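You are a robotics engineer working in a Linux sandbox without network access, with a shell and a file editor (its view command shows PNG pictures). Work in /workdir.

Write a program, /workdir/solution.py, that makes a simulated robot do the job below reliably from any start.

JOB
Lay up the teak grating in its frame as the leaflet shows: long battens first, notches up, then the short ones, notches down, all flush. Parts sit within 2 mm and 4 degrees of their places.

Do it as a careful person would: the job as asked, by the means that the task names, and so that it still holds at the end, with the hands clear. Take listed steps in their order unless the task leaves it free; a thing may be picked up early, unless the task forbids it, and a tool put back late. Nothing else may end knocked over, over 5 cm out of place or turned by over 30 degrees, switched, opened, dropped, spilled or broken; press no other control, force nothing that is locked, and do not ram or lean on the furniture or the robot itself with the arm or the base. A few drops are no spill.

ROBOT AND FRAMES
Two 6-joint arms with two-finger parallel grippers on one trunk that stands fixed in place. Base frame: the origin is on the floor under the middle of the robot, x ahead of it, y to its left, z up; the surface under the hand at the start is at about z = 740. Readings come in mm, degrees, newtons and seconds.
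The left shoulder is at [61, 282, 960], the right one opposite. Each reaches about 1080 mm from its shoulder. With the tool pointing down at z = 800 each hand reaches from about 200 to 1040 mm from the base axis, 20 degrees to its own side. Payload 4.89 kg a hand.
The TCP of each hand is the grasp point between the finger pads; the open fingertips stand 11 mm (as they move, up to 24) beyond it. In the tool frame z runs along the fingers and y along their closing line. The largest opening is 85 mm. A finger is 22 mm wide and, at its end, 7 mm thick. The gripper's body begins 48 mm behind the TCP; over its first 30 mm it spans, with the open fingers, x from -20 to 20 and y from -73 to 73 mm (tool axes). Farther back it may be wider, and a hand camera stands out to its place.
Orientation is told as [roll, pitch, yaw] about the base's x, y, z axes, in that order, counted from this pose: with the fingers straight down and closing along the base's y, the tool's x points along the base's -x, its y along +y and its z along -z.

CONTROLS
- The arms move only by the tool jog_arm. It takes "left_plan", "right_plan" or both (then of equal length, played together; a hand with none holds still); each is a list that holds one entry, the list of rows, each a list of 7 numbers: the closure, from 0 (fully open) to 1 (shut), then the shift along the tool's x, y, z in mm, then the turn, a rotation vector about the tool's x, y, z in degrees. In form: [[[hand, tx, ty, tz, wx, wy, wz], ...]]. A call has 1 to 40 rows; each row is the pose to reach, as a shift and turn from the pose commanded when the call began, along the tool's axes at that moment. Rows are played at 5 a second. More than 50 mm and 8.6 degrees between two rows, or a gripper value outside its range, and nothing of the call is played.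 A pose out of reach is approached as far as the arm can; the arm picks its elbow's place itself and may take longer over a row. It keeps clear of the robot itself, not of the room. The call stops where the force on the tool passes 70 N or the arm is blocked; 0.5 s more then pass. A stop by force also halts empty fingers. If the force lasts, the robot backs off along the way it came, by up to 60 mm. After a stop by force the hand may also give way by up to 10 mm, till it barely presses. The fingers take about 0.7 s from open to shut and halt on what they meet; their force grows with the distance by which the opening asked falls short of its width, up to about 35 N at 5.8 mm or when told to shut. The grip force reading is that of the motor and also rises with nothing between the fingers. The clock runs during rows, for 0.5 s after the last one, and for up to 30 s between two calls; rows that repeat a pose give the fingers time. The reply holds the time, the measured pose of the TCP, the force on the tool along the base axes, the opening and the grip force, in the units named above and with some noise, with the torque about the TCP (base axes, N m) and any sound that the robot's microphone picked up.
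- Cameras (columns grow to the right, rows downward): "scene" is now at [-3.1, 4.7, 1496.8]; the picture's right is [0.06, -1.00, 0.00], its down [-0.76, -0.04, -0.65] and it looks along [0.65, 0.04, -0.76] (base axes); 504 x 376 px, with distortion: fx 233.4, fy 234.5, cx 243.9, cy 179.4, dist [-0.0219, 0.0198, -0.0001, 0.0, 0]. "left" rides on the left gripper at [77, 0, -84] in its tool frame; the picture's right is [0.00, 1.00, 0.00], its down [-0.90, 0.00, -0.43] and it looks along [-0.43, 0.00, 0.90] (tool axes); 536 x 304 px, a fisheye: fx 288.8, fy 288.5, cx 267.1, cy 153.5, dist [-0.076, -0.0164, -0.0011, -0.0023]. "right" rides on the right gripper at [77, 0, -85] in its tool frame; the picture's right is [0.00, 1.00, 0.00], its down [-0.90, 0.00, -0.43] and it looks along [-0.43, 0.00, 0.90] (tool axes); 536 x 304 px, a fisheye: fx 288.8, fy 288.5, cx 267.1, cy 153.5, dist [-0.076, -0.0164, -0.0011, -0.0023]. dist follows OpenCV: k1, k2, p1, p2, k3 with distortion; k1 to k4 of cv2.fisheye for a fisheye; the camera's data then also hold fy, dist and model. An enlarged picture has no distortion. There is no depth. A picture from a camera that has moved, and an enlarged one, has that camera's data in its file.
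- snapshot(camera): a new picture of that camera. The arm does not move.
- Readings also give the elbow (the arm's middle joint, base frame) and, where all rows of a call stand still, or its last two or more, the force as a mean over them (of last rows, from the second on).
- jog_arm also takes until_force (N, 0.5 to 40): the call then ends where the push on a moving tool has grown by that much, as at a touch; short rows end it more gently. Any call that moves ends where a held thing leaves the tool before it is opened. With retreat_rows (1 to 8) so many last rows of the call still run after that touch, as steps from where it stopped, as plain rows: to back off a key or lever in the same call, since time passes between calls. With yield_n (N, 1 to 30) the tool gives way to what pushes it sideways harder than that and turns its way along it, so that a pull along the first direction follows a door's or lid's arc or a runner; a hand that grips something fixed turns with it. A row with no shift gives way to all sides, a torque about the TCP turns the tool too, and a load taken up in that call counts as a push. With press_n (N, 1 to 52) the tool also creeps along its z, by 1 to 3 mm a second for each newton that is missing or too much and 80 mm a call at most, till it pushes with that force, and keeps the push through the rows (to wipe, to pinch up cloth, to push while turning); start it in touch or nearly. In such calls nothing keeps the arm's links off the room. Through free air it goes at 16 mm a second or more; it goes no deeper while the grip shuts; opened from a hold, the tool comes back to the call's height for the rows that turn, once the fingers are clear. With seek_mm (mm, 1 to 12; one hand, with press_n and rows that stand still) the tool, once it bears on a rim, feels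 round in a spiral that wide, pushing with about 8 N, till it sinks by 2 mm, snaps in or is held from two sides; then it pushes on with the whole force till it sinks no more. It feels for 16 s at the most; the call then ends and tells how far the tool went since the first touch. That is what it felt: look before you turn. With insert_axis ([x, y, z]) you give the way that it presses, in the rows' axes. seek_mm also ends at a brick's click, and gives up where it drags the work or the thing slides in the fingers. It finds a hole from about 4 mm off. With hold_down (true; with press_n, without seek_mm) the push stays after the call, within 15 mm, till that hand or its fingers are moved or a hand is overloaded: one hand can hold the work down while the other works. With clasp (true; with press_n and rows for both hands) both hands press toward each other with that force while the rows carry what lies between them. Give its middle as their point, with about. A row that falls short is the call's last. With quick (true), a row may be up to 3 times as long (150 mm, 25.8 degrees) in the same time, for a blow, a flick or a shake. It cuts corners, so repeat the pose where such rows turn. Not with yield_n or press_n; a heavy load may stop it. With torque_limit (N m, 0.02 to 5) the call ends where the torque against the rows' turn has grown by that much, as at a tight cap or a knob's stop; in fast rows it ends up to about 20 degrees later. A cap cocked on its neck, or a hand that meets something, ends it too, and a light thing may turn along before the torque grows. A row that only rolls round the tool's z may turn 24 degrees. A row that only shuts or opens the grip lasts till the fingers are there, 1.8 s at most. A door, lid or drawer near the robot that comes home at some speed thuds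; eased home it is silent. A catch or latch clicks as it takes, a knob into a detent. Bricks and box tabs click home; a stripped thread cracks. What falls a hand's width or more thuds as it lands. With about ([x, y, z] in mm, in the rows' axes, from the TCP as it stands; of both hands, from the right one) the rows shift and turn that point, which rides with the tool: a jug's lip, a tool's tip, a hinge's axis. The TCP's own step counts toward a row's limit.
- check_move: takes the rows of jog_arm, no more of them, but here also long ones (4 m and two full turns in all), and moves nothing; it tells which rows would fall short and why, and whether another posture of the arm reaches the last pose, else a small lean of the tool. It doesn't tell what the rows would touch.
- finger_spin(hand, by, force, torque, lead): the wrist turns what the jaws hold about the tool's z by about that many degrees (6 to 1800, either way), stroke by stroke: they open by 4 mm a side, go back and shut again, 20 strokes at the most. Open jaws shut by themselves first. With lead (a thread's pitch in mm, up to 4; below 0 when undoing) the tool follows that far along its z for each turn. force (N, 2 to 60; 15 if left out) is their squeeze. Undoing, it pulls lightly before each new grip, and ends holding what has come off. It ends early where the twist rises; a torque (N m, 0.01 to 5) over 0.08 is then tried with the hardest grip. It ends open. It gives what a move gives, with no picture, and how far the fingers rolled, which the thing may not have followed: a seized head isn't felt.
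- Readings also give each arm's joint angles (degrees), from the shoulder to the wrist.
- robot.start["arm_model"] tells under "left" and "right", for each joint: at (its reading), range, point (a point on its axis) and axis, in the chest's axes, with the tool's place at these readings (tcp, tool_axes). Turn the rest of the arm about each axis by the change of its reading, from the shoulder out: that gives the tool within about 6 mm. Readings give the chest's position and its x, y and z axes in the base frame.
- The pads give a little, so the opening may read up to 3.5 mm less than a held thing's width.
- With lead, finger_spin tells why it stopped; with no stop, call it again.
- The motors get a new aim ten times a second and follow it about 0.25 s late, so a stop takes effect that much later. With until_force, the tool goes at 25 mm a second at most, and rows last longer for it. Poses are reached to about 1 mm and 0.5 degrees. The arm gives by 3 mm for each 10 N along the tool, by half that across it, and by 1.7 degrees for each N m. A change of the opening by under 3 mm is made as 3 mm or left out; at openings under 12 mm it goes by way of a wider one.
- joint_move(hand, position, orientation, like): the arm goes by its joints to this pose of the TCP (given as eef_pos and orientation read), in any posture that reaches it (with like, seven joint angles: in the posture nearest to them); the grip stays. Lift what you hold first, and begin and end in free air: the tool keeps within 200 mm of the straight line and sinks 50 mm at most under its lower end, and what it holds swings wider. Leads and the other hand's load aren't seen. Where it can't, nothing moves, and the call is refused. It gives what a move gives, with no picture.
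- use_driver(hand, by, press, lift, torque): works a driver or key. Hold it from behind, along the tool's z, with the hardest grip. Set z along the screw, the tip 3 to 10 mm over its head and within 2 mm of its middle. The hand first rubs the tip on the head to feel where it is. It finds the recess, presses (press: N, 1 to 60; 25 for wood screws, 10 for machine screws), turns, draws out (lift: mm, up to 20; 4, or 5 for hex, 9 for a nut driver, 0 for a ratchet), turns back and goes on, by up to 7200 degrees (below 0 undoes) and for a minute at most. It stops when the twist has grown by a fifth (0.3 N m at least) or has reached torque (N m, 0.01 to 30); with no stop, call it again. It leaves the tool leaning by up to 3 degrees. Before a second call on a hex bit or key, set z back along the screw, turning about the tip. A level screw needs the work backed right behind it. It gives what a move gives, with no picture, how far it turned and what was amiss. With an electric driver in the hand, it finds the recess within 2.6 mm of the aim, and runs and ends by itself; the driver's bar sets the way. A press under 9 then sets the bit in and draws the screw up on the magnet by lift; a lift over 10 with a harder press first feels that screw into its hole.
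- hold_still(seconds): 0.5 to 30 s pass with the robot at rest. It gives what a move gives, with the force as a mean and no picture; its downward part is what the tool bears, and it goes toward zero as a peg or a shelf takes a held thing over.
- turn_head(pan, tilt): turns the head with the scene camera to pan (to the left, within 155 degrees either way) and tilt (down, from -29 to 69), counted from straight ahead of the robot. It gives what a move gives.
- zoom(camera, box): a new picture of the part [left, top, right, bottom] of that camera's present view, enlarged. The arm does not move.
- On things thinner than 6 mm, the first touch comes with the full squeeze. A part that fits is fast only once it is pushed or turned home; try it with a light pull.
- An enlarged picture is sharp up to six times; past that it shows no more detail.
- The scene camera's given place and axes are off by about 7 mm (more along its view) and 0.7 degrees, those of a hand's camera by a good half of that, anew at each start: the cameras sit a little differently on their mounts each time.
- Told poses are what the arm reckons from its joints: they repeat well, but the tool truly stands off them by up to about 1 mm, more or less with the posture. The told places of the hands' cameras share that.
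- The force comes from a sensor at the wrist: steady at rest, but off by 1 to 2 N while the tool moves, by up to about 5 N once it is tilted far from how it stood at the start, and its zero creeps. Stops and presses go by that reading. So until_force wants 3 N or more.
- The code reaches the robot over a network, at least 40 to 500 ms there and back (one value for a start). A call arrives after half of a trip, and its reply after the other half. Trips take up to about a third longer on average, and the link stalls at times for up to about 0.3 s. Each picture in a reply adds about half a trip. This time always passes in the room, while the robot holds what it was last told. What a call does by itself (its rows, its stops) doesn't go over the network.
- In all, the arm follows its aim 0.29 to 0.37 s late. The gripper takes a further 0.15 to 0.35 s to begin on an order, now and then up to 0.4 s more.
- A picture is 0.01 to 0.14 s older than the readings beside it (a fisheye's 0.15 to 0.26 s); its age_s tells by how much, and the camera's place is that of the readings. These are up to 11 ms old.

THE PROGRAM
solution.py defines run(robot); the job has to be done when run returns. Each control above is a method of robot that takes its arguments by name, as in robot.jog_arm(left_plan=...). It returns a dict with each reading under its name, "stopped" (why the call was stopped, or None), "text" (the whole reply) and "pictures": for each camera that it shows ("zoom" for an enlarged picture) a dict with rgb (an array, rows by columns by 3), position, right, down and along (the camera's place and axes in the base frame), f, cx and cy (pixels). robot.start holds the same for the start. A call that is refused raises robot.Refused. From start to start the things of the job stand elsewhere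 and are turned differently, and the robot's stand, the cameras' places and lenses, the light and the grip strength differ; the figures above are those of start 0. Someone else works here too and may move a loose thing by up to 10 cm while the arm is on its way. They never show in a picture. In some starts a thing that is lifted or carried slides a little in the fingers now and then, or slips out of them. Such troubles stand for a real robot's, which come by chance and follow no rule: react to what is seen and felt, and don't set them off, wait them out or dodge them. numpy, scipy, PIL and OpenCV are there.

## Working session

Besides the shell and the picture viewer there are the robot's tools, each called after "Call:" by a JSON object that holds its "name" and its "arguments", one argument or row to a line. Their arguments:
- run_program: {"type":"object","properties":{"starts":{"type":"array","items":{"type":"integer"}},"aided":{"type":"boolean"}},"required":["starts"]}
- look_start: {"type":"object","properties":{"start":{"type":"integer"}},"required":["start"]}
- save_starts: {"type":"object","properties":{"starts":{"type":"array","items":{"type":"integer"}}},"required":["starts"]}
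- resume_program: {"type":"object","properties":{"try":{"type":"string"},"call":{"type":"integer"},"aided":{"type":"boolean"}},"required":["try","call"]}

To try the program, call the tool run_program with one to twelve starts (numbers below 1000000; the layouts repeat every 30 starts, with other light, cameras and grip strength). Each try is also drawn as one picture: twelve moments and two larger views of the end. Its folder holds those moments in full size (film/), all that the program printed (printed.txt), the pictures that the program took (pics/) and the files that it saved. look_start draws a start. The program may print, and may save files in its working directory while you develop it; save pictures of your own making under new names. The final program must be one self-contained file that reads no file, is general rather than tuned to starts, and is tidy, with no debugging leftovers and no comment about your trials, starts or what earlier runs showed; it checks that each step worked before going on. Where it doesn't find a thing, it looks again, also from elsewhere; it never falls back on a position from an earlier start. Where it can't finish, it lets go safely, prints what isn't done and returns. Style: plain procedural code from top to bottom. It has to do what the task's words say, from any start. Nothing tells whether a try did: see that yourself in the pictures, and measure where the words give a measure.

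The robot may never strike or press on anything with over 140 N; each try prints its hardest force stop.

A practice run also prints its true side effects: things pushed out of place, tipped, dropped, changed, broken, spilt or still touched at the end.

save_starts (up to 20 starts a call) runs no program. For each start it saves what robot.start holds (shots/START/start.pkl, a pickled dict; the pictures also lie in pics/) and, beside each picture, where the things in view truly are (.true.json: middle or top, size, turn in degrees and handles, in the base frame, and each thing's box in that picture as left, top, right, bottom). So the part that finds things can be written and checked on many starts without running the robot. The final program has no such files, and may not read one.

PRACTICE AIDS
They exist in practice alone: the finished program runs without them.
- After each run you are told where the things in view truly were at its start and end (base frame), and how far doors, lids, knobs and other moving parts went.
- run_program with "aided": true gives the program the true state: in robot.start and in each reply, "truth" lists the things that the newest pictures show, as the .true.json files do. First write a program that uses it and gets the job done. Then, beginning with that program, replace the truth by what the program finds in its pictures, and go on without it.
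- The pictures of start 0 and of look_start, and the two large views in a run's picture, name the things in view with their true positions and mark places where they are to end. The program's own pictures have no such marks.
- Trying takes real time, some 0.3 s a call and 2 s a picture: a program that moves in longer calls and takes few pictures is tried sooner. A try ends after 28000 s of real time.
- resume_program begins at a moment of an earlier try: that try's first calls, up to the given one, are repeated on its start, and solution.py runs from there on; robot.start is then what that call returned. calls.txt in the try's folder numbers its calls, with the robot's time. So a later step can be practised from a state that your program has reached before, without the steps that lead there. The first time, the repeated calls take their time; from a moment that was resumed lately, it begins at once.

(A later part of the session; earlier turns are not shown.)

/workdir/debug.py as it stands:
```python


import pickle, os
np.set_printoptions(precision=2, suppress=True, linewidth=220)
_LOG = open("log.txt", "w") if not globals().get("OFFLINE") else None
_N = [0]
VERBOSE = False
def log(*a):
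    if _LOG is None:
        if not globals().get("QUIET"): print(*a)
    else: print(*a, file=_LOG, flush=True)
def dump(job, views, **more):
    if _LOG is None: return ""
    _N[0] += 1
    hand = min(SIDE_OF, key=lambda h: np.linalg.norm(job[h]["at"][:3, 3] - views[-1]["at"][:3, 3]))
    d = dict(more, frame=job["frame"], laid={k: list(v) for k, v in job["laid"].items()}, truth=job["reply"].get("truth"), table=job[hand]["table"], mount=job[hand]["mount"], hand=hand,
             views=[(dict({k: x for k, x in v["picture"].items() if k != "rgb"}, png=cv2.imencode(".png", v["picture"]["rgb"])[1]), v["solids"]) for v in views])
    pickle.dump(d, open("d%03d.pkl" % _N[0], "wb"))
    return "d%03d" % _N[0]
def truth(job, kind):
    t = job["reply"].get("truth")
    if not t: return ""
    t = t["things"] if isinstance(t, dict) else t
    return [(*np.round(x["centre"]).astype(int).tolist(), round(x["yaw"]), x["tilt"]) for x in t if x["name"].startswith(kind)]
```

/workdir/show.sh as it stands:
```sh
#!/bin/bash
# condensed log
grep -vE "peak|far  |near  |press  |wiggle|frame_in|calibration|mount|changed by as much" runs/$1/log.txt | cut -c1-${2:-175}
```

Call:
{"name": "run_program", "arguments": {
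  "starts": [62],
  "aided": true
}}

```text
start 62: the program ran to its end; ended at 1056 s after 578 calls; force stops 0; side effects: none; picture: runs/011_start62/film.png
truly, at the start (base frame, mm): grating frame middle [625.0, -21.0, 754.0], turned 94.0 degrees; long batten middle [538.0, 300.0, 748.0], turned -109.0 degrees; long batten middle [647.0, 314.0, 748.0], turned -87.0 degrees; long batten middle [695.0, 305.0, 748.0], turned -93.0 degrees; long batten middle [744.0, 305.0, 748.0], turned -94.0 degrees; short batten middle [608.0, -201.0, 748.0], turned -3.0 degrees; short batten middle [725.0, -279.0, 748.0], turned 2.0 degrees; short batten middle [661.0, -328.0, 748.0], turned -4.0 degrees; short batten middle [727.0, -384.0, 748.0], turned 6.0 degrees; short batten middle [706.0, -516.0, 748.0], turned -120.0 degrees; leaflet middle [921.0, 300.0, 873.0], turned 90.0 degrees
truly, at the end (base frame, mm): grating frame middle [625.0, -21.0, 754.0], turned 94.0 degrees; long batten middle [605.0, -23.0, 757.0], turned -86.0 degrees; long batten middle [645.0, -20.0, 757.0], turned -86.0 degrees; long batten middle [685.0, -17.0, 757.0], turned -86.0 degrees; long batten middle [566.0, -26.0, 757.0], turned -86.0 degrees; short batten middle [620.0, 58.0, 757.0], turned 4.0 degrees; short batten middle [623.0, 18.0, 757.0], turned 4.0 degrees; short batten middle [626.0, -21.0, 757.0], turned 4.0 degrees; short batten middle [628.0, -61.0, 757.0], turned 4.0 degrees; short batten middle [631.0, -101.0, 757.0], turned -176.0 degrees
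```

```bash
cd /workdir && ./show.sh 011_start62 150
```

```text
survey long left d001
      fit [538.1  298.75 746.99] [-2.95 -0.   70.9 ] turns 0 edges 0.85 cross 0.97
      fit [744.27 303.22 747.54] [-8.58  0.27 85.73] turns 0 edges 0.81 cross 0.84
      fit [694.68 304.1  746.94] [-4.78  0.03 87.08] turns 0 edges 0.88 cross 0.85
      fit [646.62 313.45 746.83] [-1.89  0.03 93.18] turns 0 edges 0.86 cross 0.85
   found 4 of 4 [(538, 300, 748, -109, 0), (647, 314, 748, -87, 0), (695, 305, 748, -93, 0), (744, 305, 748, -94, 0)]
long left 76 inspect [744.27 303.22 747.54] -94.3 offset 60 d002
      fit [744.24 303.81 747.35] [  0.54  -0.07 -94.31] turns 0 edges 0.87 cross 0.68
DROP long left [583.49   9.03] -120 f 0.89 roll 0
  set aside left 0 None
survey long left d003
      fit [538.33 298.96 747.17] [-3.13  0.06 70.81] turns 0 edges 0.88 cross 0.96
      fit [695.05 304.27 746.78] [-3.74 -0.01 86.99] turns 0 edges 0.86 cross 0.83
      fit [583.43   8.84 772.07] [ 0.24 -0.17 60.07] turns 0 edges 0.77 cross 0.76
      fit [647.05 313.65 746.87] [-3.54  0.08 93.18] turns 0 edges 0.87 cross 0.84
   found 4 of 4 [(538, 300, 748, -109, 0), (647, 314, 748, -87, 0), (695, 305, 748, -93, 0), (584, 10, 773, -120, 0)]
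long left 120 inspect [583.43   8.84 772.07] -119.9 offset 60 d004
      fit [583.68   9.29 772.7 ] [  -0.9    -0.39 -120.1 ] turns 0 edges 0.91 cross 0.91
  in hand [-0.89  0.2   0.08  0.02  0.35 -0.1 ] 0.92 0.93 frame [-0.8   0.75 -0.03  0.13  0.11  0.16] 0.95 d005
  pressed [-0.2 -0.2] 0.0
long left 165 inspect [538.33 298.96 747.17] -109.2 offset 60 d006
      fit [538.65 300.03 749.1 ] [   1.35    0.42 -109.25] turns 0 edges 0.90 cross 0.78
DROP long left [580.16  98.68] -67 f 0.62 roll 0
  set aside left 0 None
survey long left d007
      fit [646.91 313.44 747.07] [-3.56  0.16 93.18] turns 0 edges 0.86 cross 0.84
      fit [694.9  304.22 746.78] [-4.41  0.17 86.97] turns 0 edges 0.85 cross 0.82
      fit [579.14  98.25 772.16] [ -1.78   0.14 112.46] turns 0 edges 0.84 cross 0.95
   found 3 of 3 [(580, 99, 773, -67, 0), (647, 314, 748, -87, 0), (695, 305, 748, -93, 0), (565, -26, 757, -86, 0)]
long left 206 inspect [579.14  98.25 772.16] -67.5 offset 60 d008
      fit [579.64  98.62 772.43] [ -0.25  -0.29 -67.49] turns 0 edges 0.93 cross 0.94
  in hand [-0.11  0.01 -0.04 -0.04  1.01 -0.07] 0.94 0.85 frame [-0.15  1.03 -0.3   0.    0.16  0.14] 0.9 d009
  pressed [-0.6 -0.5] 0.0
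long left 250 inspect [646.91 313.44 747.07] -86.8 offset 60 d010
      fit [647.09 313.59 747.54] [  1.18   0.03 -86.86] turns 0 edges 0.91 cross 0.91
DROP long left [645.44  44.67] -93 f 0.81 roll 0
  set aside left 0 None
survey long left d011
      fit [695.22 304.56 745.81] [-4.09  0.4  86.96] turns 0 edges 0.85 cross 0.76
      fit [645.33  44.11 765.08] [ 2.31 -7.17 86.54] turns 0 edges 0.79 cross 0.78
   found 2 of 2 [(605, -23, 757, -86, 0), (646, 46, 767, -93, 7), (695, 305, 748, -93, 0), (565, -26, 757, -86, 0)]
long left 291 inspect [645.33  44.11 765.08] 86.5 offset 60 d012
      fit [645.42  45.99 766.77] [ 0.94 -7.53 86.57] turns 0 edges 0.91 cross 0.89
   !! left 298 [642.5 -13.8 812.2] [-0.03 -0.65 -0.4  -0.3  -0.1   0.02] 0.0 stopped in row 4 (left hand): the held thing left the tool; the commanded
  set aside left 0 None
survey long left d013
      fit [694.96 304.42 747.08] [-4.06  0.15 87.02] turns 0 edges 0.86 cross 0.84
      fit [645.16  42.23 765.5 ] [ 1.27 -7.   86.46] turns 0 edges 0.82 cross 0.83
   found 2 of 2 [(605, -23, 757, -86, 0), (646, 44, 767, -93, 7), (695, 305, 748, -93, 0), (565, -26, 757, -86, 0)]
long left 321 inspect [645.16  42.23 765.5 ] -93.5 offset 100 d014
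      fit [645.63  43.08 766.81] [ -0.94   7.09 -93.39] turns 0 edges 0.88 cross 0.90
  in hand [-0.63  0.1  -0.24  0.02 -0.18  0.12] 0.87 0.88 frame [-0.02  0.39 -0.16 -0.04 -0.11  0.01] 0.97 d015
  pressed [-0.2 -0.3] 0.0
long left 365 inspect [694.96 304.42 747.08] -93.0 offset 60 d016
      fit [695.03 304.6  747.48] [  0.74  -0.4  -93.08] turns 0 edges 0.94 cross 0.90
DROP long left [685.23  -3.4 ] -65 f 0.96 roll 60
  set aside left 0 None
survey long left d017
      fit [459.65 205.05 754.78] [69.32  0.1  90.12] turns 1 edges 0.56 cross 0.02
      fit [ 457.11 -145.39  743.18] [ 1.7   1.72 89.87] turns 2 edges 0.94 cross 0.04
      fit [692.24   2.62 773.24] [  0.97   0.07 114.59] turns 0 edges 0.77 cross 0.80
   found 1 of 1 [(605, -23, 757, -86, 0), (645, -20, 757, -86, 0), (693, 4, 773, -65, 0), (565, -26, 757, -86, 0)]
long left 411 inspect [692.24   2.62 773.24] -65.4 offset 60 d018
      fit [693.2    3.17 772.72] [ -0.69  -0.12 -65.4 ] turns 0 edges 0.88 cross 0.91
  in hand [-0.61  0.05  0.61  0.01 -0.1  -0.22] 0.92 0.93 frame [-0.63  0.64 -0.08 -0.22 -0.03 -0.02] 0.78 d019
  pressed [-0.4 -0.5] 0.0
check long [0.67 0.68 0.67 0.75] d020
survey short right d021
      fit [ 724.07 -280.15  747.7 ] [0.23 0.01 2.26] turns 0 edges 0.88 cross 0.76
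      fit [ 704.94 -517.94  746.76] [-3.79 -0.19 60.45] turns 0 edges 0.92 cross 0.78
      fit [ 660.04 -328.69  747.3 ] [  1.48   0.16 175.67] turns 0 edges 0.89 cross 0.92
      fit [ 726.   -385.67  746.92] [-2.31 -0.02  5.63] turns 0 edges 0.97 cross 0.94
      fit [ 607.16 -202.79  747.48] [  2.82   0.13 177.55] turns 0 edges 0.91 cross 0.89
   found 5 of 5 [(608, -201, 748, -3, 0), (725, -279, 748, 2, 0), (661, -328, 748, -4, 0), (727, -384, 748, 6, 0), (706, -516, 748, -120, 0)]
short right 480 inspect [ 607.16 -202.79  747.48] -2.5 offset 40 d022
      fit [ 607.91 -202.11  748.33] [ 0.22  0.   -2.62] turns 0 edges 1.00 cross 1.00
DROP short right [616.51   8.82] -8 f 0.81 roll 60
  set aside right 0 None
survey short right d023
      fit [ 724.03 -280.27  747.7 ] [-0.04  0.11  2.29] turns 0 edges 0.86 cross 0.92
      fit [ 705.3  -518.27  745.94] [-3.96 -0.11 60.49] turns 0 edges 0.93 cross 0.74
      fit [ 659.87 -328.6   747.77] [  1.38   0.28 175.74] turns 0 edges 0.90 cross 0.85
      fit [ 726.   -385.66  746.68] [-0.71  0.08  5.68] turns 0 edges 0.96 cross 0.90
      fit [614.44  14.77 771.99] [ -2.05  -0.35 169.13] turns 0 edges 0.77 cross 0.84
   found 5 of 5 [(615, 15, 773, -11, 0), (725, -279, 748, 2, 0), (661, -328, 748, -4, 0), (727, -384, 748, 6, 0), (706, -516, 748, -120, 0)]
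short right 523 inspect [614.44  14.77 771.99] -10.9 offset 40 d024
      fit [614.32  15.   773.38] [ -0.17  -0.07 -11.14] turns 0 edges 0.96 cross 0.96
  in hand [ 0.25 -0.54 -0.18  0.02  0.77  0.2 ] 0.93 1.00 frame [-0.68  0.67 -0.19 -0.01  0.09  0.17] 0.88 d025
  pressed [0.2 0. ] 0.0
short right 569 inspect [ 724.03 -280.27  747.7 ] 2.3 offset 40 d026
      fit [ 724.72 -279.46  747.82] [-1.4  -0.    2.24] turns 0 edges 0.99 cross 1.00
  in hand [ 0.31 -0.54  0.26  0.02  0.44  0.13] 0.90 0.80 frame [ 0.2  -0.05 -0.32 -0.03  0.17 -0.07] 0.9 d027
  pressed [0.1 0. ] 0.0
short right 615 inspect [ 659.87 -328.6   747.77] -4.3 offset 40 d028
      fit [ 660.51 -327.82  747.6 ] [ 0.19 -0.02 -4.36] turns 0 edges 0.99 cross 0.96
DROP short right [631.12 -75.14] -3 f 0.82 roll -60
  set aside right 0 None
survey short right d029
      fit [ 704.75 -518.34  746.5 ] [-3.65 -0.2  60.52] turns 0 edges 0.92 cross 0.76
      fit [623.   -92.46 772.02] [  3.96  -0.22 176.36] turns 0 edges 0.79 cross 0.83
      fit [ 725.98 -385.46  746.75] [-1.34  0.16  5.66] turns 0 edges 0.96 cross 0.90
   found 3 of 3 [(619, 59, 757, 4, 0), (623, 19, 757, 4, 0), (624, -91, 773, -4, 0), (727, -384, 748, 6, 0), (706, -516, 748, -120, 0)]
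short right 658 inspect [623.   -92.46 772.02] -3.6 offset 40 d030
      fit [622.89 -91.78 772.25] [-2.14 -0.08 -3.68] turns 0 edges 0.92 cross 0.56
   !! right 666 [582.7 -89.2 817. ] [ 0.23 -0.04  0.1   0.    0.   -0.26] 0.0 stopped in row 3 (right hand): the held thing left the tool; the command
  set aside right 0 None
survey short right d031
      fit [ 705.2  -518.32  746.16] [-3.78  0.05 60.43] turns 0 edges 0.92 cross 0.78
      fit [622.   -92.43 771.62] [  3.96  -0.19 177.06] turns 0 edges 0.77 cross 0.83
      fit [ 726.25 -386.08  745.95] [-1.03 -0.11  5.76] turns 0 edges 0.96 cross 0.93
   found 3 of 3 [(619, 59, 757, 4, 0), (623, 19, 757, 4, 0), (622, -91, 773, -3, 0), (727, -384, 748, 6, 0), (706, -516, 748, -120, 0)]
short right 687 inspect [622.   -92.43 771.62] -2.9 offset 80 d032
      fit [622.36 -91.8  772.78] [-0.33  0.14 -2.9 ] turns 0 edges 0.93 cross 0.88
  in hand [ 0.45 -0.46 -0.56  0.05 -0.51  0.19] 0.93 0.70 frame [-0.61  0.83 -0.4  -0.    0.21  0.1 ] 0.95 d033
  pressed [ 0.  -0.1] 0.0
short right 731 inspect [ 726.25 -386.08  745.95] 5.8 offset 40 d034
      fit [ 726.62 -384.6   747.23] [-1.33 -0.04  5.62] turns 0 edges 0.98 cross 0.90
  in hand [-0.85 -0.67  0.28  0.02  0.27  0.05] 0.99 1.00 frame [ 0.43 -0.14 -0.38 -0.07  0.43 -0.01] 0.9 d035
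  pressed [0. 0.] 0.0
short right 780 inspect [ 705.2  -518.32  746.16] 60.4 offset 40 d036
      fit [ 706.06 -515.    747.31] [ 0.26 -0.05 60.35] turns 0 edges 0.96 cross 0.75
DROP short right [ 667.61 -302.92] 64 f 0.51 roll 0
  set aside right 0 None
survey short right d037
      fit [ 649.51 -295.86  746.75] [-2.86  0.08 61.14] turns 3 edges 0.95 cross 0.86
   found 1 of 1 [(619, 58, 757, 4, 0), (622, 18, 757, 4, 0), (625, -22, 757, 4, 0), (628, -62, 757, 4, 0), (650, -295, 748, -119, 90)]
short right 818 inspect [ 649.51 -295.86  746.75] 61.1 offset 80 d038
      fit [ 650.05 -294.46  746.8 ] [ 0.22  0.15 61.14] turns 3 edges 0.97 cross 0.90
  set aside left 0 [538.36 300.37 748.07]
short left 870 inspect [538.36 300.37 748.07] -109.3 offset 40 d039
      fit [538.09 299.73 747.5 ] [  -0.11   -0.08 -109.34] turns 0 edges 0.99 cross 0.96
  in hand [-1.02  0.24  0.58 -0.01  0.31 -0.12] 0.95 1.00 frame [-1.58  0.56  0.65 -0.08  0.21  0.14] 0.8 d040
  pressed [-0.2 -0.4] 0.0
check short [0.56 0.54 0.4  0.43 0.36] d041
survey short right d042
      fit [ 629.02 -101.99  756.5 ] [ 0.18 -0.04  4.3 ] turns 0 edges 0.63 cross 0.72
   found 1 of 1 [(619, 58, 757, 4, 0), (622, 18, 757, 4, 0), (625, -22, 757, 4, 0), (628, -62, 757, 4, 0), (631, -101, 757, -176, 0)]
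short right 947 inspect [ 629.02 -101.99  756.5 ] 4.3 offset 40 d043
      fit [ 632.59 -100.93  757.34] [ 1.9  -0.14  4.49] turns 0 edges 0.71 cross 0.79
  pressed [-0.2  0.1] 0.0
check short [0.57 0.56 0.37 0.38 0.41] d044
survey short right d045
      fit [623.63 -22.3  755.64] [-0.08 -0.05  4.13] turns 0 edges 0.48 cross 0.58
      fit [626.45 -62.38 755.92] [-0.68  0.2   4.55] turns 0 edges 0.54 cross 0.77
   found 2 of 2 [(619, 58, 757, 4, 0), (622, 18, 757, 4, 0), (625, -22, 757, 4, 0), (628, -62, 757, 4, 0), (631, -101, 757, -176, 0)]
short right 994 inspect [623.63 -22.3  755.64] 4.1 offset 40 d046
      fit [622.83 -21.98 757.74] [1.5  0.05 4.38] turns 0 edges 0.73 cross 0.50
  pressed [0.  0.1] 0.0
short right 1010 inspect [626.45 -62.38 755.92] 4.5 offset 40 d047
      fit [634.03 -61.01 756.73] [ 1.51 -0.09  4.36] turns 0 edges 0.71 cross 0.09
survey short right d048
      fit [628.13 -62.07 754.97] [-0.58 -0.19  4.16] turns 0 edges 0.54 cross 0.61
   found 1 of 1 [(619, 58, 757, 4, 0), (623, 18, 757, 4, 0), (626, -22, 757, 4, 0), (628, -61, 757, 4, 0), (631, -101, 757, -176, 0)]
short right 1032 inspect [628.13 -62.07 754.97] 4.2 offset 80 d049
      fit [628.15 -61.5  756.7 ] [1.64 0.11 4.42] turns 0 edges 0.74 cross 0.91
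  pressed [ 0.  -0.1] 0.0
check short [0.61 0.56 0.47 0.5  0.42] d050
```

```bash
cd /workdir && ls && wc -l parts/* && cat build.py && cat parts/a_geom* parts/b_vision*
```

```text
build.py
cfg.py
common.py
dbg.py
debug.py
drop.py
ed.py
exp1.py
exp2.py
geo.py
layouts.txt
log004.pkl
mont.py
old
parts
pics
runs
shots
show.sh
solution.py
start0
t1.py
t2.py
t3.py
t4.py
t5.py
t6.py
t7.py
t8.py
view
  211 parts/a_geom.py
  144 parts/b_vision.py
  138 parts/c_find.py
  169 parts/d_motion.py
  385 parts/e_job.py
 1047 total
import glob,sys,re
src=''.join(open(f).read() for f in sorted(glob.glob('parts/[a-z]_*.py')))
if len(sys.argv)>1 and sys.argv[1]=='final':
    src=''.join(l for l in src.splitlines(True) if not l.rstrip().endswith('#D'))
    src=re.sub(r'\n\n\n+(    )',r'\n\n\1',src)
else:
    src+=open('debug.py').read()
    for f in sys.argv[1:]: src+=open(f).read()
open('solution.py','w').write(src)
compile(src,'solution.py','exec')
print(len(src.splitlines()),'lines')
from itertools import product

import cv2
import numpy as np
from scipy.ndimage import gaussian_filter1d
from scipy.optimize import least_squares
from scipy.spatial.transform import Rotation

# Measures of the parts, in mm.
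SIDE = 16.0
LENGTH = {"long": 248.0, "short": 208.0}
LANES = {"long": (-60.0, -20.0, 20.0, 60.0), "short": (-80.0, -40.0, 0.0, 40.0, 80.0)}
NOTCH = 16.5
FRAME_HALF = (138.0, 118.0)
RAIL = 26.0
FRAME_HEIGHT = 22.0
POCKET = 12.5
MAT = 3.0
TABLE = 740.0

# The plan in which parts are searched for: mm a cell, and cells from its middle to its edge.
GRID = 3.0
PLAN = 150

# Measures of the gripper, in mm.
OPENING = 85.0
FINGER_TIP = 24.0
GIVE = 0.45
HAND_DOWN = np.diag([-1.0, 1.0, -1.0])
SIDE_OF = {"left": 1, "right": -1}
OTHER = {"left": "right", "right": "left"}
HAND_FOR = {"long": "left", "short": "right"}

# How battens are held, in mm: the opening before the grip, how far from the middle, and how deep.
# Offsets under zero only serve to move a batten to where it can be taken properly.
STRADDLE = 22.0
OFFSETS = {"long": (60.0, 100.0, 20.0, -20.0, -60.0, -100.0), "short": (40.0, 80.0, 20.0, -40.0, -80.0)}
DEPTH = {"long": 13.0, "short": 7.5}


# ---------------------------------------------------------------- poses

def pose(shift=(0, 0, 0), turn=(0, 0, 0)):
    """A 4 x 4 pose from a shift (mm) and a rotation vector (degrees)."""
    m = np.eye(4)
    m[:3, :3] = Rotation.from_rotvec(np.radians(turn)).as_matrix()
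    m[:3, 3] = shift
    return m


def parts_of(m):
    """Shift and rotation vector of a pose, as six numbers."""
    return np.r_[m[:3, 3], np.degrees(Rotation.from_matrix(m[:3, :3]).as_rotvec())]


def inverse(m):
    return np.linalg.inv(m)


def carry(m, points):
    return points @ m[:3, :3].T + m[:3, 3]


def heading(m):
    return np.degrees(np.arctan2(m[1, 0], m[0, 0]))


def wrap(angle, period=360.0):
    return (angle + period / 2) % period - period / 2


def raised(m, height):
    return pose((0, 0, height)) @ m


def flat(m, height):
    """The same place and heading, level at this height."""
    return pose((m[0, 3], m[1, 3], height), (0, 0, heading(m)))


def facing(m, yaw):
    """A part's pose, or the same end for end, whichever heads nearer to this yaw."""
    return m if abs(wrap(heading(m) - yaw)) <= 90 else m @ pose(turn=(0, 0, 180))


def unrolled(m):
    """A bar's pose without its roll about its own length, and that roll."""
    roll = Rotation.from_matrix(m[:3, :3]).as_euler("xyz", degrees=True)[0]
    return m @ pose(turn=(-roll, 0, 0)), roll


def hand_pose(position, yaw=0.0, pitch=0.0, roll=0.0):
    m = pose(position)
    m[:3, :3] = Rotation.from_euler("xyz", [roll, pitch, yaw], degrees=True).as_matrix() @ HAND_DOWN
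    return m


# ---------------------------------------------------------------- shapes

def lands(half, notches):
    """The stretches of a bar that are left between its notches."""
    cuts = [-half] + [c + s * NOTCH / 2 for c in notches for s in (-1, 1)] + [half]
    return list(zip(cuts[::2], cuts[1::2]))


def batten_boxes(kind, turns):
    """A batten about its middle, x along it, rolled by so many quarter turns from the way up that it is laid."""
    half, h = LENGTH[kind] / 2, SIDE / 2
    back, teeth = ((-h, 0), (0, h)) if kind == "long" else ((0, h), (-h, 0))
    notches = LANES["short" if kind == "long" else "long"]
    boxes = [[(-half, -h, back[0]), (half, h, back[1])]]
    boxes += [[(a, -h, teeth[0]), (b, h, teeth[1])] for a, b in lands(half, notches)]
    return np.sort(carry(pose(turn=(90 * turns, 0, 0)), np.array(boxes)).round(6), 1)


def frame_boxes():
    """The frame about the middle of its top face, x along the long battens."""
    boxes = []
    for axis, kind in enumerate(("long", "short")):
        outer, reach = FRAME_HALF[axis], FRAME_HALF[1 - axis]
        inner = outer - RAIL
        pieces = [((inner + POCKET, outer), (-reach, reach), (-FRAME_HEIGHT, 0)),
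                  ((inner, inner + POCKET), (-reach, reach), (-FRAME_HEIGHT, -SIDE))]
        pieces += [((inner, inner + POCKET), span, (-SIDE, 0)) for span in lands(reach, LANES[kind])]
        for across, along, up in pieces:
            for side in (across, (-across[1], -across[0])):
                boxes.append(np.array([side, along, up] if axis == 0 else [along, side, up]).T)
    return np.array(boxes, float)


def gripper_boxes(width):
    """Generous boxes round the fingers and their links, in the tool's axes."""
    tip = FINGER_TIP - 13.0 * (width / OPENING) ** 3
    boxes = []
    for x, y, z in (((-13, 13), (width / 2, width / 2 + 11), (-60, tip + 2)),
                    ((-17, 17), (width / 2, width / 2 + 24), (-60, tip - 18)),
                    ((-23, 23), (width / 2 - 3, 78), (-90, tip - 33))):
        boxes += [np.array([x, y, z]).T, np.array([x, (-y[1], -y[0]), z]).T]
    return np.array(boxes, float)


def inside(boxes, points):
    return ((points[:, None] >= boxes[:, 0]) & (points[:, None] <= boxes[:, 1])).all(2).any(1)


def make_shape(boxes, step):
    """Boxes, and points along the outer edges of their union with the two faces that meet there."""
    rows, axes = [], np.eye(3)
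    for box in boxes:
        for k in range(3):
            i, j = (k + 1) % 3, (k + 2) % 3
            size = box[1, k] - box[0, k]
            for along in np.linspace(box[0, k] + 2, box[1, k] - 2, max(2, int(round(size / step)))):
                for a in (0, 1):
                    for b in (0, 1):
                        point = axes[k] * along + axes[i] * box[a, i] + axes[j] * box[b, j]
                        rows.append([point, axes[k], axes[i] * (2 * a - 1), axes[j] * (2 * b - 1)])
    point, tangent, one, two = np.array(rows).transpose(1, 0, 2)
    keep = np.ones(len(point), bool)
    for a, b in ((1, 1), (1, -1), (-1, 1)):
        keep &= ~inside(boxes, point + 0.1 * (a * one + b * two))
    return {"boxes": boxes, "point": point[keep], "tangent": tangent[keep], "one": one[keep], "two": two[keep]}


FRAME = make_shape(frame_boxes(), 4.0)
BATTEN = {kind: [make_shape(batten_boxes(kind, turns), 3.0) for turns in range(4)] for kind in LENGTH}
PLACES = {"long": [pose((0, lane, -SIDE / 2)) for lane in LANES["long"]],
          "short": [pose((lane, 0, -SIDE / 2), (0, 0, 90)) for lane in LANES["short"]]}


def bulk(boxes):
    """One box round all of these."""
    return np.array([[boxes[:, 0].min(0), boxes[:, 1].max(0)]])


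def crossing(start, rays, box, reach):
    a, b = (box - start)[:, :, None] / rays
    enter, leave = np.minimum(a, b).max(0), np.maximum(a, b).min(0)
    return (enter <= leave) & (enter < reach) & (leave > 0)


def hidden(eye, points, solids, reach=1.0):
    """Which rays from the eye through the points meet a solid (boxes, pose), within `reach` times their length."""
    hit = np.zeros(len(points), bool)
    for boxes, at in solids:
        start, rays = (eye - at[:3, 3]) @ at[:3, :3], at[:3, :3].T @ (points - eye).T + 1e-9
        near = np.flatnonzero(crossing(start, rays, bulk(boxes)[0], reach))
        rays = rays.take(near, 1)
        for box in boxes if len(near) else ():
            hit[near] |= crossing(start, rays, box, reach)
    return hit


def clearance(points, solids):
    """How near the nearest of these points comes to a solid, or to the space under it."""
    room = 100.0
    for boxes, at in solids:
        local = carry(inverse(at), points)[:, None]
        outside = np.maximum(np.maximum(local - boxes[:, 1], (boxes[:, 0] - local) * (1, 1, 0)), 0)
        room = min(room, np.linalg.norm(outside, axis=2).min())
    return room


def centre_line(kind, at):
    return carry(at, np.linspace(5 - LENGTH[kind] / 2, LENGTH[kind] / 2 - 5, 30)[:, None] * (1, 0, 0))


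def same_place(one, two, within):
    """Whether two bars lie within so many mm of each other across them, and five times that along them."""
    gap = inverse(one) @ two
    return abs(gap[0, 3]) < 5 * within and abs(gap[1, 3]) + 100 * abs(gap[1, 0]) < within

# ---------------------------------------------------------------- pictures

def softened(picture, blur):
    return cv2.GaussianBlur(picture["rgb"].astype(np.float32), (0, 0), blur)


def warmth_of(rgb):
    return (rgb[..., 0] - rgb[..., 2]) / (rgb.sum(-1) + 30)


def table_colour(picture):
    """The colour that a camera gives to the blue table top, the coolest large thing in sight."""
    rgb = softened(picture, 0.7)
    warmth = warmth_of(rgb)
    low, high = np.percentile(warmth, (3, 14))
    return rgb[(warmth >= low) & (warmth <= high)].mean(0)


def make_view(picture, table, mount=np.eye(4), solids=()):
    """A picture with its camera's pose, what of the robot blocks it, its wood, and the pale wood of short battens."""
    told = pose(picture["position"])
    u, _, v = np.linalg.svd(np.array([picture["right"], picture["down"], picture["along"]]).T)
    told[:3, :3] = u @ v
    warmth = warmth_of(softened(picture, 0.7)) - warmth_of(table)
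    red, green, blue = np.moveaxis(softened(picture, 1.0) * np.float32((0.62, 0.8, 1.0)) / table, 2, 0)
    hue = (green - blue) / np.maximum(red - blue, 0.03)
    return {"picture": picture, "told": told, "at": told @ mount, "rgb": picture["rgb"].astype(np.float32),
            "solids": list(solids), "warmth": warmth, "wood": np.clip((warmth - 0.13) / 0.08, 0, 1),
            "pale": np.clip((hue - 0.47) / 0.05, 0, 1) * np.clip((warmth - 0.16) / 0.05, 0, 1)}


def project(view, points, at=None):
    """Pixels of points in the base frame, and which of them lie in the picture."""
    picture = view["picture"]
    c = carry(inverse(view["at"] if at is None else at), points)
    depth = np.maximum(c[:, 2], 1e-3)
    xy = c[:, :2] / depth[:, None]
    r = np.maximum(np.hypot(*xy.T), 1e-9)
    k = picture.get("dist")
    if picture.get("model") == "fisheye":
        t = np.arctan(r)
        xy = xy * (t * (1 + k[0] * t ** 2 + k[1] * t ** 4 + k[2] * t ** 6 + k[3] * t ** 8) / r)[:, None]
    elif k is not None:
        xy = xy * (1 + k[0] * r ** 2 + k[1] * r ** 4)[:, None]
    pixels = xy * (picture["f"], picture.get("fy", picture["f"])) + (picture["cx"] - 0.5, picture["cy"] - 0.5)
    height, width = view["wood"].shape
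    seen = (c[:, 2] > 10) & (r < 1.65) & ((pixels > 2) & (pixels < (width - 3, height - 3))).all(1)
    return pixels, seen


def sample(image, pixels):
    grid = pixels.reshape(len(pixels), -1, 2).astype(np.float32)
    values = cv2.remap(image, grid[..., 0], grid[..., 1], cv2.INTER_LINEAR, borderMode=cv2.BORDER_REPLICATE)
    return values.reshape(pixels.shape[:-1] + image.shape[2:])


def visible_edges(view, shape, at, others):
    """The edge points of a part that a view shows; those against a background without wood are its outline."""
    eye = view["at"][:3, 3]
    points = carry(at, shape["point"])
    one, two = shape["one"] @ at[:3, :3].T, shape["two"] @ at[:3, :3].T
    sight = eye - points
    sight /= np.linalg.norm(sight, axis=1)[:, None]
    fronts = np.c_[(one * sight).sum(1), (two * sight).sum(1)]
    pixels, seen = project(view, points)
    crease = fronts.min(1) > 0
    index = np.flatnonzero(seen & (fronts.max(1) > 0) & (np.hypot(*fronts.T) > 0.35) & ~(crease & (fronts.min(1) < 0.15)))
    wood = [(shape["boxes"], at)] + list(others)
    lifted = (points + 0.05 * (one + two))[index]
    index = index[~hidden(eye, lifted, wood + view["solids"])]
    points, pixels, sight = points[index], pixels[index], sight[index]
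    tangent = shape["tangent"][index] @ at[:3, :3].T
    out = np.cross(tangent, sight)
    out *= (np.sign((out * (one + two)[index]).sum(1)) / np.maximum(np.linalg.norm(out, axis=1), 1e-6))[:, None]
    along = project(view, points + tangent)[0] - pixels
    normal = along[:, ::-1] * (-1, 1) / np.maximum(np.hypot(*along.T), 1e-6)[:, None]
    scale = ((project(view, points + out)[0] - pixels) * normal).sum(1)
    outline = ~crease[index] & ~hidden(eye, points + 1.5 * out, wood + view["solids"], 5.0)
    lengthwise = project(view, points + at[:3, 0])[0] - pixels
    cross = np.abs((lengthwise * normal).sum(1)) > 0.7 * np.hypot(*lengthwise.T)
    return {"local": shape["point"][index], "cross": cross, "outline": outline,
            "pixel": pixels, "along": along, "normal": normal * np.sign(scale)[:, None],
            "scale": np.maximum(np.abs(scale), 1e-3)}


def match_edges(view, shape, at, others, reach):
    """For each visible edge point, the likeliest edge in the picture within `reach` mm of it (nan: none)."""
    edges = visible_edges(view, shape, at, others)
    if reach > 2:
        edges = {key: value[edges["outline"]] for key, value in edges.items()}
    count = len(edges["pixel"])
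    if count == 0:
        return dict(edges, found=edges["pixel"], offset=np.zeros(0))
    span = np.maximum(reach * edges["scale"], 1.5)[:, None]
    steps = np.arange(-np.ceil(span.max()) - 3, np.ceil(span.max()) + 3.1, 0.5)
    grid = (edges["pixel"][:, None, None] + steps[:, None, None] * edges["normal"][:, None, None]
            + np.linspace(-1, 1, 3)[:, None] * edges["along"][:, None, None])
    slope = 2 * gaussian_filter1d(sample(view["rgb"], grid).mean(2), 1.4, axis=1, order=1)
    strength = np.where(edges["outline"][:, None], slope[..., 2] - slope[..., 0], np.linalg.norm(slope, axis=2))
    peak = (strength >= np.roll(strength, 1, 1)) & (strength > np.roll(strength, -1, 1))
    peak &= (np.abs(steps) <= span) & (strength > 4)
    cooling = -gaussian_filter1d(sample(view["warmth"], grid).mean(2), 2.0, axis=1, order=1)
    peak &= ~edges["outline"][:, None] | (cooling > 0.004)
    merit = np.where(peak, np.sqrt(np.abs(strength)) * np.exp(-(steps / span) ** 2), 0)
    rows, best = np.arange(count), merit.argmax(1).clip(1, len(steps) - 2)
    a, b, c = (strength[rows, best + d] for d in (-1, 0, 1))
    shift = steps[best] + 0.25 * (a - c) / np.minimum(a - 2 * b + c, -1e-6)
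    shift[merit.max(1) == 0] = np.nan
    return dict(edges, found=edges["pixel"] + shift[:, None] * edges["normal"], offset=shift / edges["scale"])


def edge_errors(view, match, at, camera=None):
    """How far, in pixels, the matched edges lie from those of the part at this pose."""
    pixels = project(view, carry(at, match["local"]), camera)[0]
    return np.nan_to_num(((pixels - match["found"]) * match["normal"]).sum(1))


def judge(views, shape, at, others=()):
    """How well views bear a part out: the share of its edges that show, of those across it, and a total merit."""
    matches = [match_edges(view, shape, at, others, 1.0) for view in views]
    offset, scale, cross = (np.concatenate([match[key] for match in matches]) for key in ("offset", "scale", "cross"))
    shown = np.abs(offset) < np.maximum(0.6, 0.8 / scale)
    return {"at": at, "edges": shown.sum() / max(len(shown), 20), "cross": shown[cross].sum() / max(cross.sum(), 4),
            "merit": shown.sum() - 0.5 * (~shown).sum()}


def fit_pose(views, shape, guess, slack, others=(), reaches=(12, 8, 5, 3, 1.6, 1)):
    """Fit a part to views. `slack` tells how far it may lie from the guess in each of its six freedoms."""
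    slack, x = np.array(slack, float), np.zeros(6)
    for reach in reaches:
        matches = [match_edges(view, shape, guess @ pose(x[:3], x[3:]), others, reach) for view in views]
        if sum(np.isfinite(match["offset"]).sum() for match in matches) < 8:
            continue
        spread = np.maximum(0.25 * reach * np.concatenate([match["scale"] for match in matches]), 0.4)
        tries = [guess @ pose(t[:3], t[3:]) for t in [x, *(x + 0.01 * np.eye(6))]]
        errors = np.hstack([[edge_errors(view, match, at) for at in tries] for view, match in zip(views, matches)]) / spread
        slope, error = (errors[1:] - errors[0]).T / 0.01, errors[0]
        for _ in range(6):
            weight = 0.3 / (1 + error ** 2) ** (2 if reach < 2 else 1)
            step = np.linalg.solve(slope.T @ (weight[:, None] * slope) + np.diag(slack ** -2.0),
                                   slope.T @ (weight * error) + x / slack ** 2)
            x, error = x - step, error - slope @ step
    return judge(views, shape, guess @ pose(x[:3], x[3:]), others)
```

```bash
cd /workdir && cat parts/c_find*
```

```text
# ---------------------------------------------------------------- searching pictures

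def pattern(kind):
    """Patches (x, y, length, width) about a part's middle that show its wood, and patches round it that don't."""
    if kind == "frame":
        a, b = FRAME_HALF
        full = [patch for s in (-1, 1) for patch in ((s * (a - 11), 0, 12, 2 * b - 30), (0, s * (b - 11), 2 * a - 30, 12))]
        clear = [patch for s in (-1, 1) for patch in ((s * (a + 18), 0, 12, 2 * b), (0, s * (b + 18), 2 * a, 12))]
        return full, clear
    half = LENGTH[kind] / 2
    full = [(x, 0, 33, 9) for x in np.linspace(20 - half, half - 20, 7)]
    clear = [patch for s in (-1, 1) for patch in ((0, s * 18, 2 * half, 9), (s * (half + 15), 0, 15, 9))]
    return full, clear


def plans_of(views, kind, middle, known):
    """Two level plans round a point: where all views show wood, and how much of it may be a new part of this kind."""
    x, y = np.meshgrid(*[GRID * np.arange(-PLAN, PLAN + 1)] * 2)
    points = middle + np.stack([x, y, 0 * x], 2).reshape(-1, 3)
    wood, new, count = np.ones(x.shape), np.zeros(x.shape), np.zeros(x.shape)
    for view in views:
        eye = view["at"][:3, 3]
        pixels, seen = project(view, points)
        seen = (seen & ~hidden(eye, points, view["solids"])).reshape(x.shape)
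        brown, pale = (sample(view[key], pixels.reshape(x.shape + (2,))) for key in ("wood", "pale"))
        free = [1 - cv2.dilate(hidden(eye, points, known.get(key, ()), 1.3).reshape(x.shape).astype(np.uint8), None)
                for key in ("dark", "pale")]
        if kind == "short":
            new += seen * free[1] * np.maximum(pale, 0.6 * free[0] * brown)
        else:
            new += seen * free[1] * free[0] * brown * (1 - 0.4 * pale)
        wood = np.where(seen, np.minimum(wood, brown), wood)
        count += seen
    return np.float32(wood * (count > 0)), np.float32(new / np.maximum(count, 1))


def patch_means(plan, patches):
    means = {size: cv2.blur(plan, (int(size[0] / GRID) | 1, int(size[1] / GRID) | 1)) for size in {p[2:] for p in patches}}
    return np.array([np.roll(means[p[2:]], (-round(p[1] / GRID), -round(p[0] / GRID)), (0, 1)) for p in patches])


def search(views, kind, middle, heights, known, count):
    """Level poses round a point at which a part of this kind may lie, the likeliest first."""
    peaks, (full, clear) = [], pattern(kind)
    for height in heights:
        plans = plans_of(views, kind, np.r_[middle[:2], height], known)
        for angle in range(0, 180, 2):
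            turn = cv2.getRotationMatrix2D((PLAN, PLAN), angle, 1)
            wood, new = (cv2.warpAffine(plan, turn, plan.shape) for plan in plans)
            score = patch_means(wood, full).min(0) * (patch_means(new, full).mean(0) - patch_means(new, clear).mean(0))
            for row, column in np.argwhere((score > 0.08) & (score >= cv2.dilate(score, np.ones((7, 15))))):
                shift = GRID * (column - PLAN), GRID * (row - PLAN), 0
                peaks.append((score[row, column], pose((*middle[:2], height), (0, 0, angle)) @ pose(shift)))
    places = []
    for score, at in sorted(peaks, key=lambda peak: -peak[0]):
        if len(places) < count and not any(same_place(at, other, 20) for other in places):
            places.append(at)
            log("      peak", round(score, 2), at[:3, 3], round(heading(at)))  #D
    return places


def free_lanes(job, kind):
    return [lane for lane in range(len(LANES[kind])) if lane not in job["laid"][kind]]


def grating(job, at=None, kinds=LENGTH):
    """The battens of these kinds that are laid, as solids, with the frame where it is known to be or at this pose."""
    at = job["frame"] if at is None else at
    return [(BATTEN[kind][0]["boxes"], at @ PLACES[kind][lane]) for kind in kinds for lane in job["laid"][kind]]


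def fixed_wood(job, kinds=LENGTH):
    return [(FRAME["boxes"], job["frame"])] + grating(job, kinds=kinds)


def frame_in(job, views, middle, top):
    """Note where the frame is, if these views show it round this point. Tells whether they do."""
    for guess in search(views, "frame", middle, [top - FRAME_HEIGHT / 2], {}, 3):
        guess = facing(flat(guess, top), heading(job["frame"]))
        fit = fit_pose(views, FRAME, guess, (10, 10, 1, 0.3, 0.3, 3), grating(job, guess), (14, 10, 6, 3, 1.6))
        log("   frame_in", fit["at"][:3, 3], round(heading(fit["at"]), 1), round(fit["edges"], 2))  #D
        if fit["edges"] > 0.55:
            job["frame"] = flat(fit["at"], top)
            return True
    return False


def wood_at(view, points, solids=()):
    """How much like wood a view shows these points, leaving out those unseen or in line with these solids."""
    pixels, seen = project(view, points)
    seen &= ~hidden(view["at"][:3, 3], points, view["solids"] + list(solids), 1.5)
    return sample(view["wood"], pixels)[seen]


def fit_batten(views, kind, guess, others, table):
    """Fit a batten to views; it may have rolled by quarter turns, or be wedged askew. Gives None if none fits."""
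    best = {"merit": -np.inf, "edges": 0, "cross": 0}
    for wedged in (0, 45):
        rough = fit_pose(views, BATTEN[kind][0], guess @ pose(turn=(wedged, 0, 0)), (8, 6, 6, 5, 3, 3), others, (12, 8, 5, 3))
        if rough["at"][2, 3] < table + 3:
            break
        for shift in (0, 4, -4, 8, -8, 12, -12):
            fits = [dict(fit_pose(views, shape, rough["at"] @ pose((shift, 0, 0)), (3, 2, 2, 5, 1, 1), others, (2, 1.2)),
                         turns=turns) for turns, shape in enumerate(BATTEN[kind])]
            best = max([best] + fits, key=lambda fit: fit["merit"])
            log("         ", wedged, shift, [(round(f["merit"]), "%.2f %.2f" % (f["edges"], f["cross"])) for f in fits]) if VERBOSE else 0  #D
            if min(best["edges"], best["cross"]) > 0.72:
                break
        if min(best["edges"], best["cross"]) > 0.72:
            break
    if "at" in best: log("      fit", best["at"][:3, 3], angles_of(best["at"] @ np.diag([-1, 1, -1, 1])), "turns", best["turns"], "edges %.2f cross %.2f" % (best["edges"], best["cross"]))  #D
    if best["edges"] < 0.45 or best["cross"] < 0.25 or centre_line(kind, best["at"])[:, 2].min() < table + 3:
        return None
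    at, roll = unrolled(best["at"])
    for end in centre_line(kind, at)[[[0, 1], [-2, -1]]]:
        if (np.concatenate([wood_at(view, end) for view in views]) < 0.5).sum() > len(views) / 2:
            return None
    return {"at": at, "turns": best["turns"], "askew": abs(roll) > 12, "sure": best["edges"] > 0.55 and best["cross"] > 0.4}


def solids_round(job, kind, batten=None):
    """All known wood but this batten."""
    return fixed_wood(job) + [(bulk(BATTEN[kind][0]["boxes"]), other["at"]) for other in job["loose"] if other is not batten]


def note_battens(job, views, kind, middle, table):
    """Add to the loose battens those that these views show round a point, however they lie."""
    known = {"dark": fixed_wood(job, ["long"]), "pale": grating(job, kinds=["short"])}
    missing = len(free_lanes(job, kind))
    for guess in search(views, kind, middle, table + SIDE / 2 + np.array([0, 13, 25]), known, missing + 4):
        others = solids_round(job, kind)
        batten = fit_batten(views, kind, guess, others, table) if len(job["loose"]) < missing else None
        if batten is not None:
            line = centre_line(kind, batten["at"])
            if max(inside(boxes, carry(inverse(at), line)).mean() for boxes, at in others) < 0.4:
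                job["loose"].append(batten)
```

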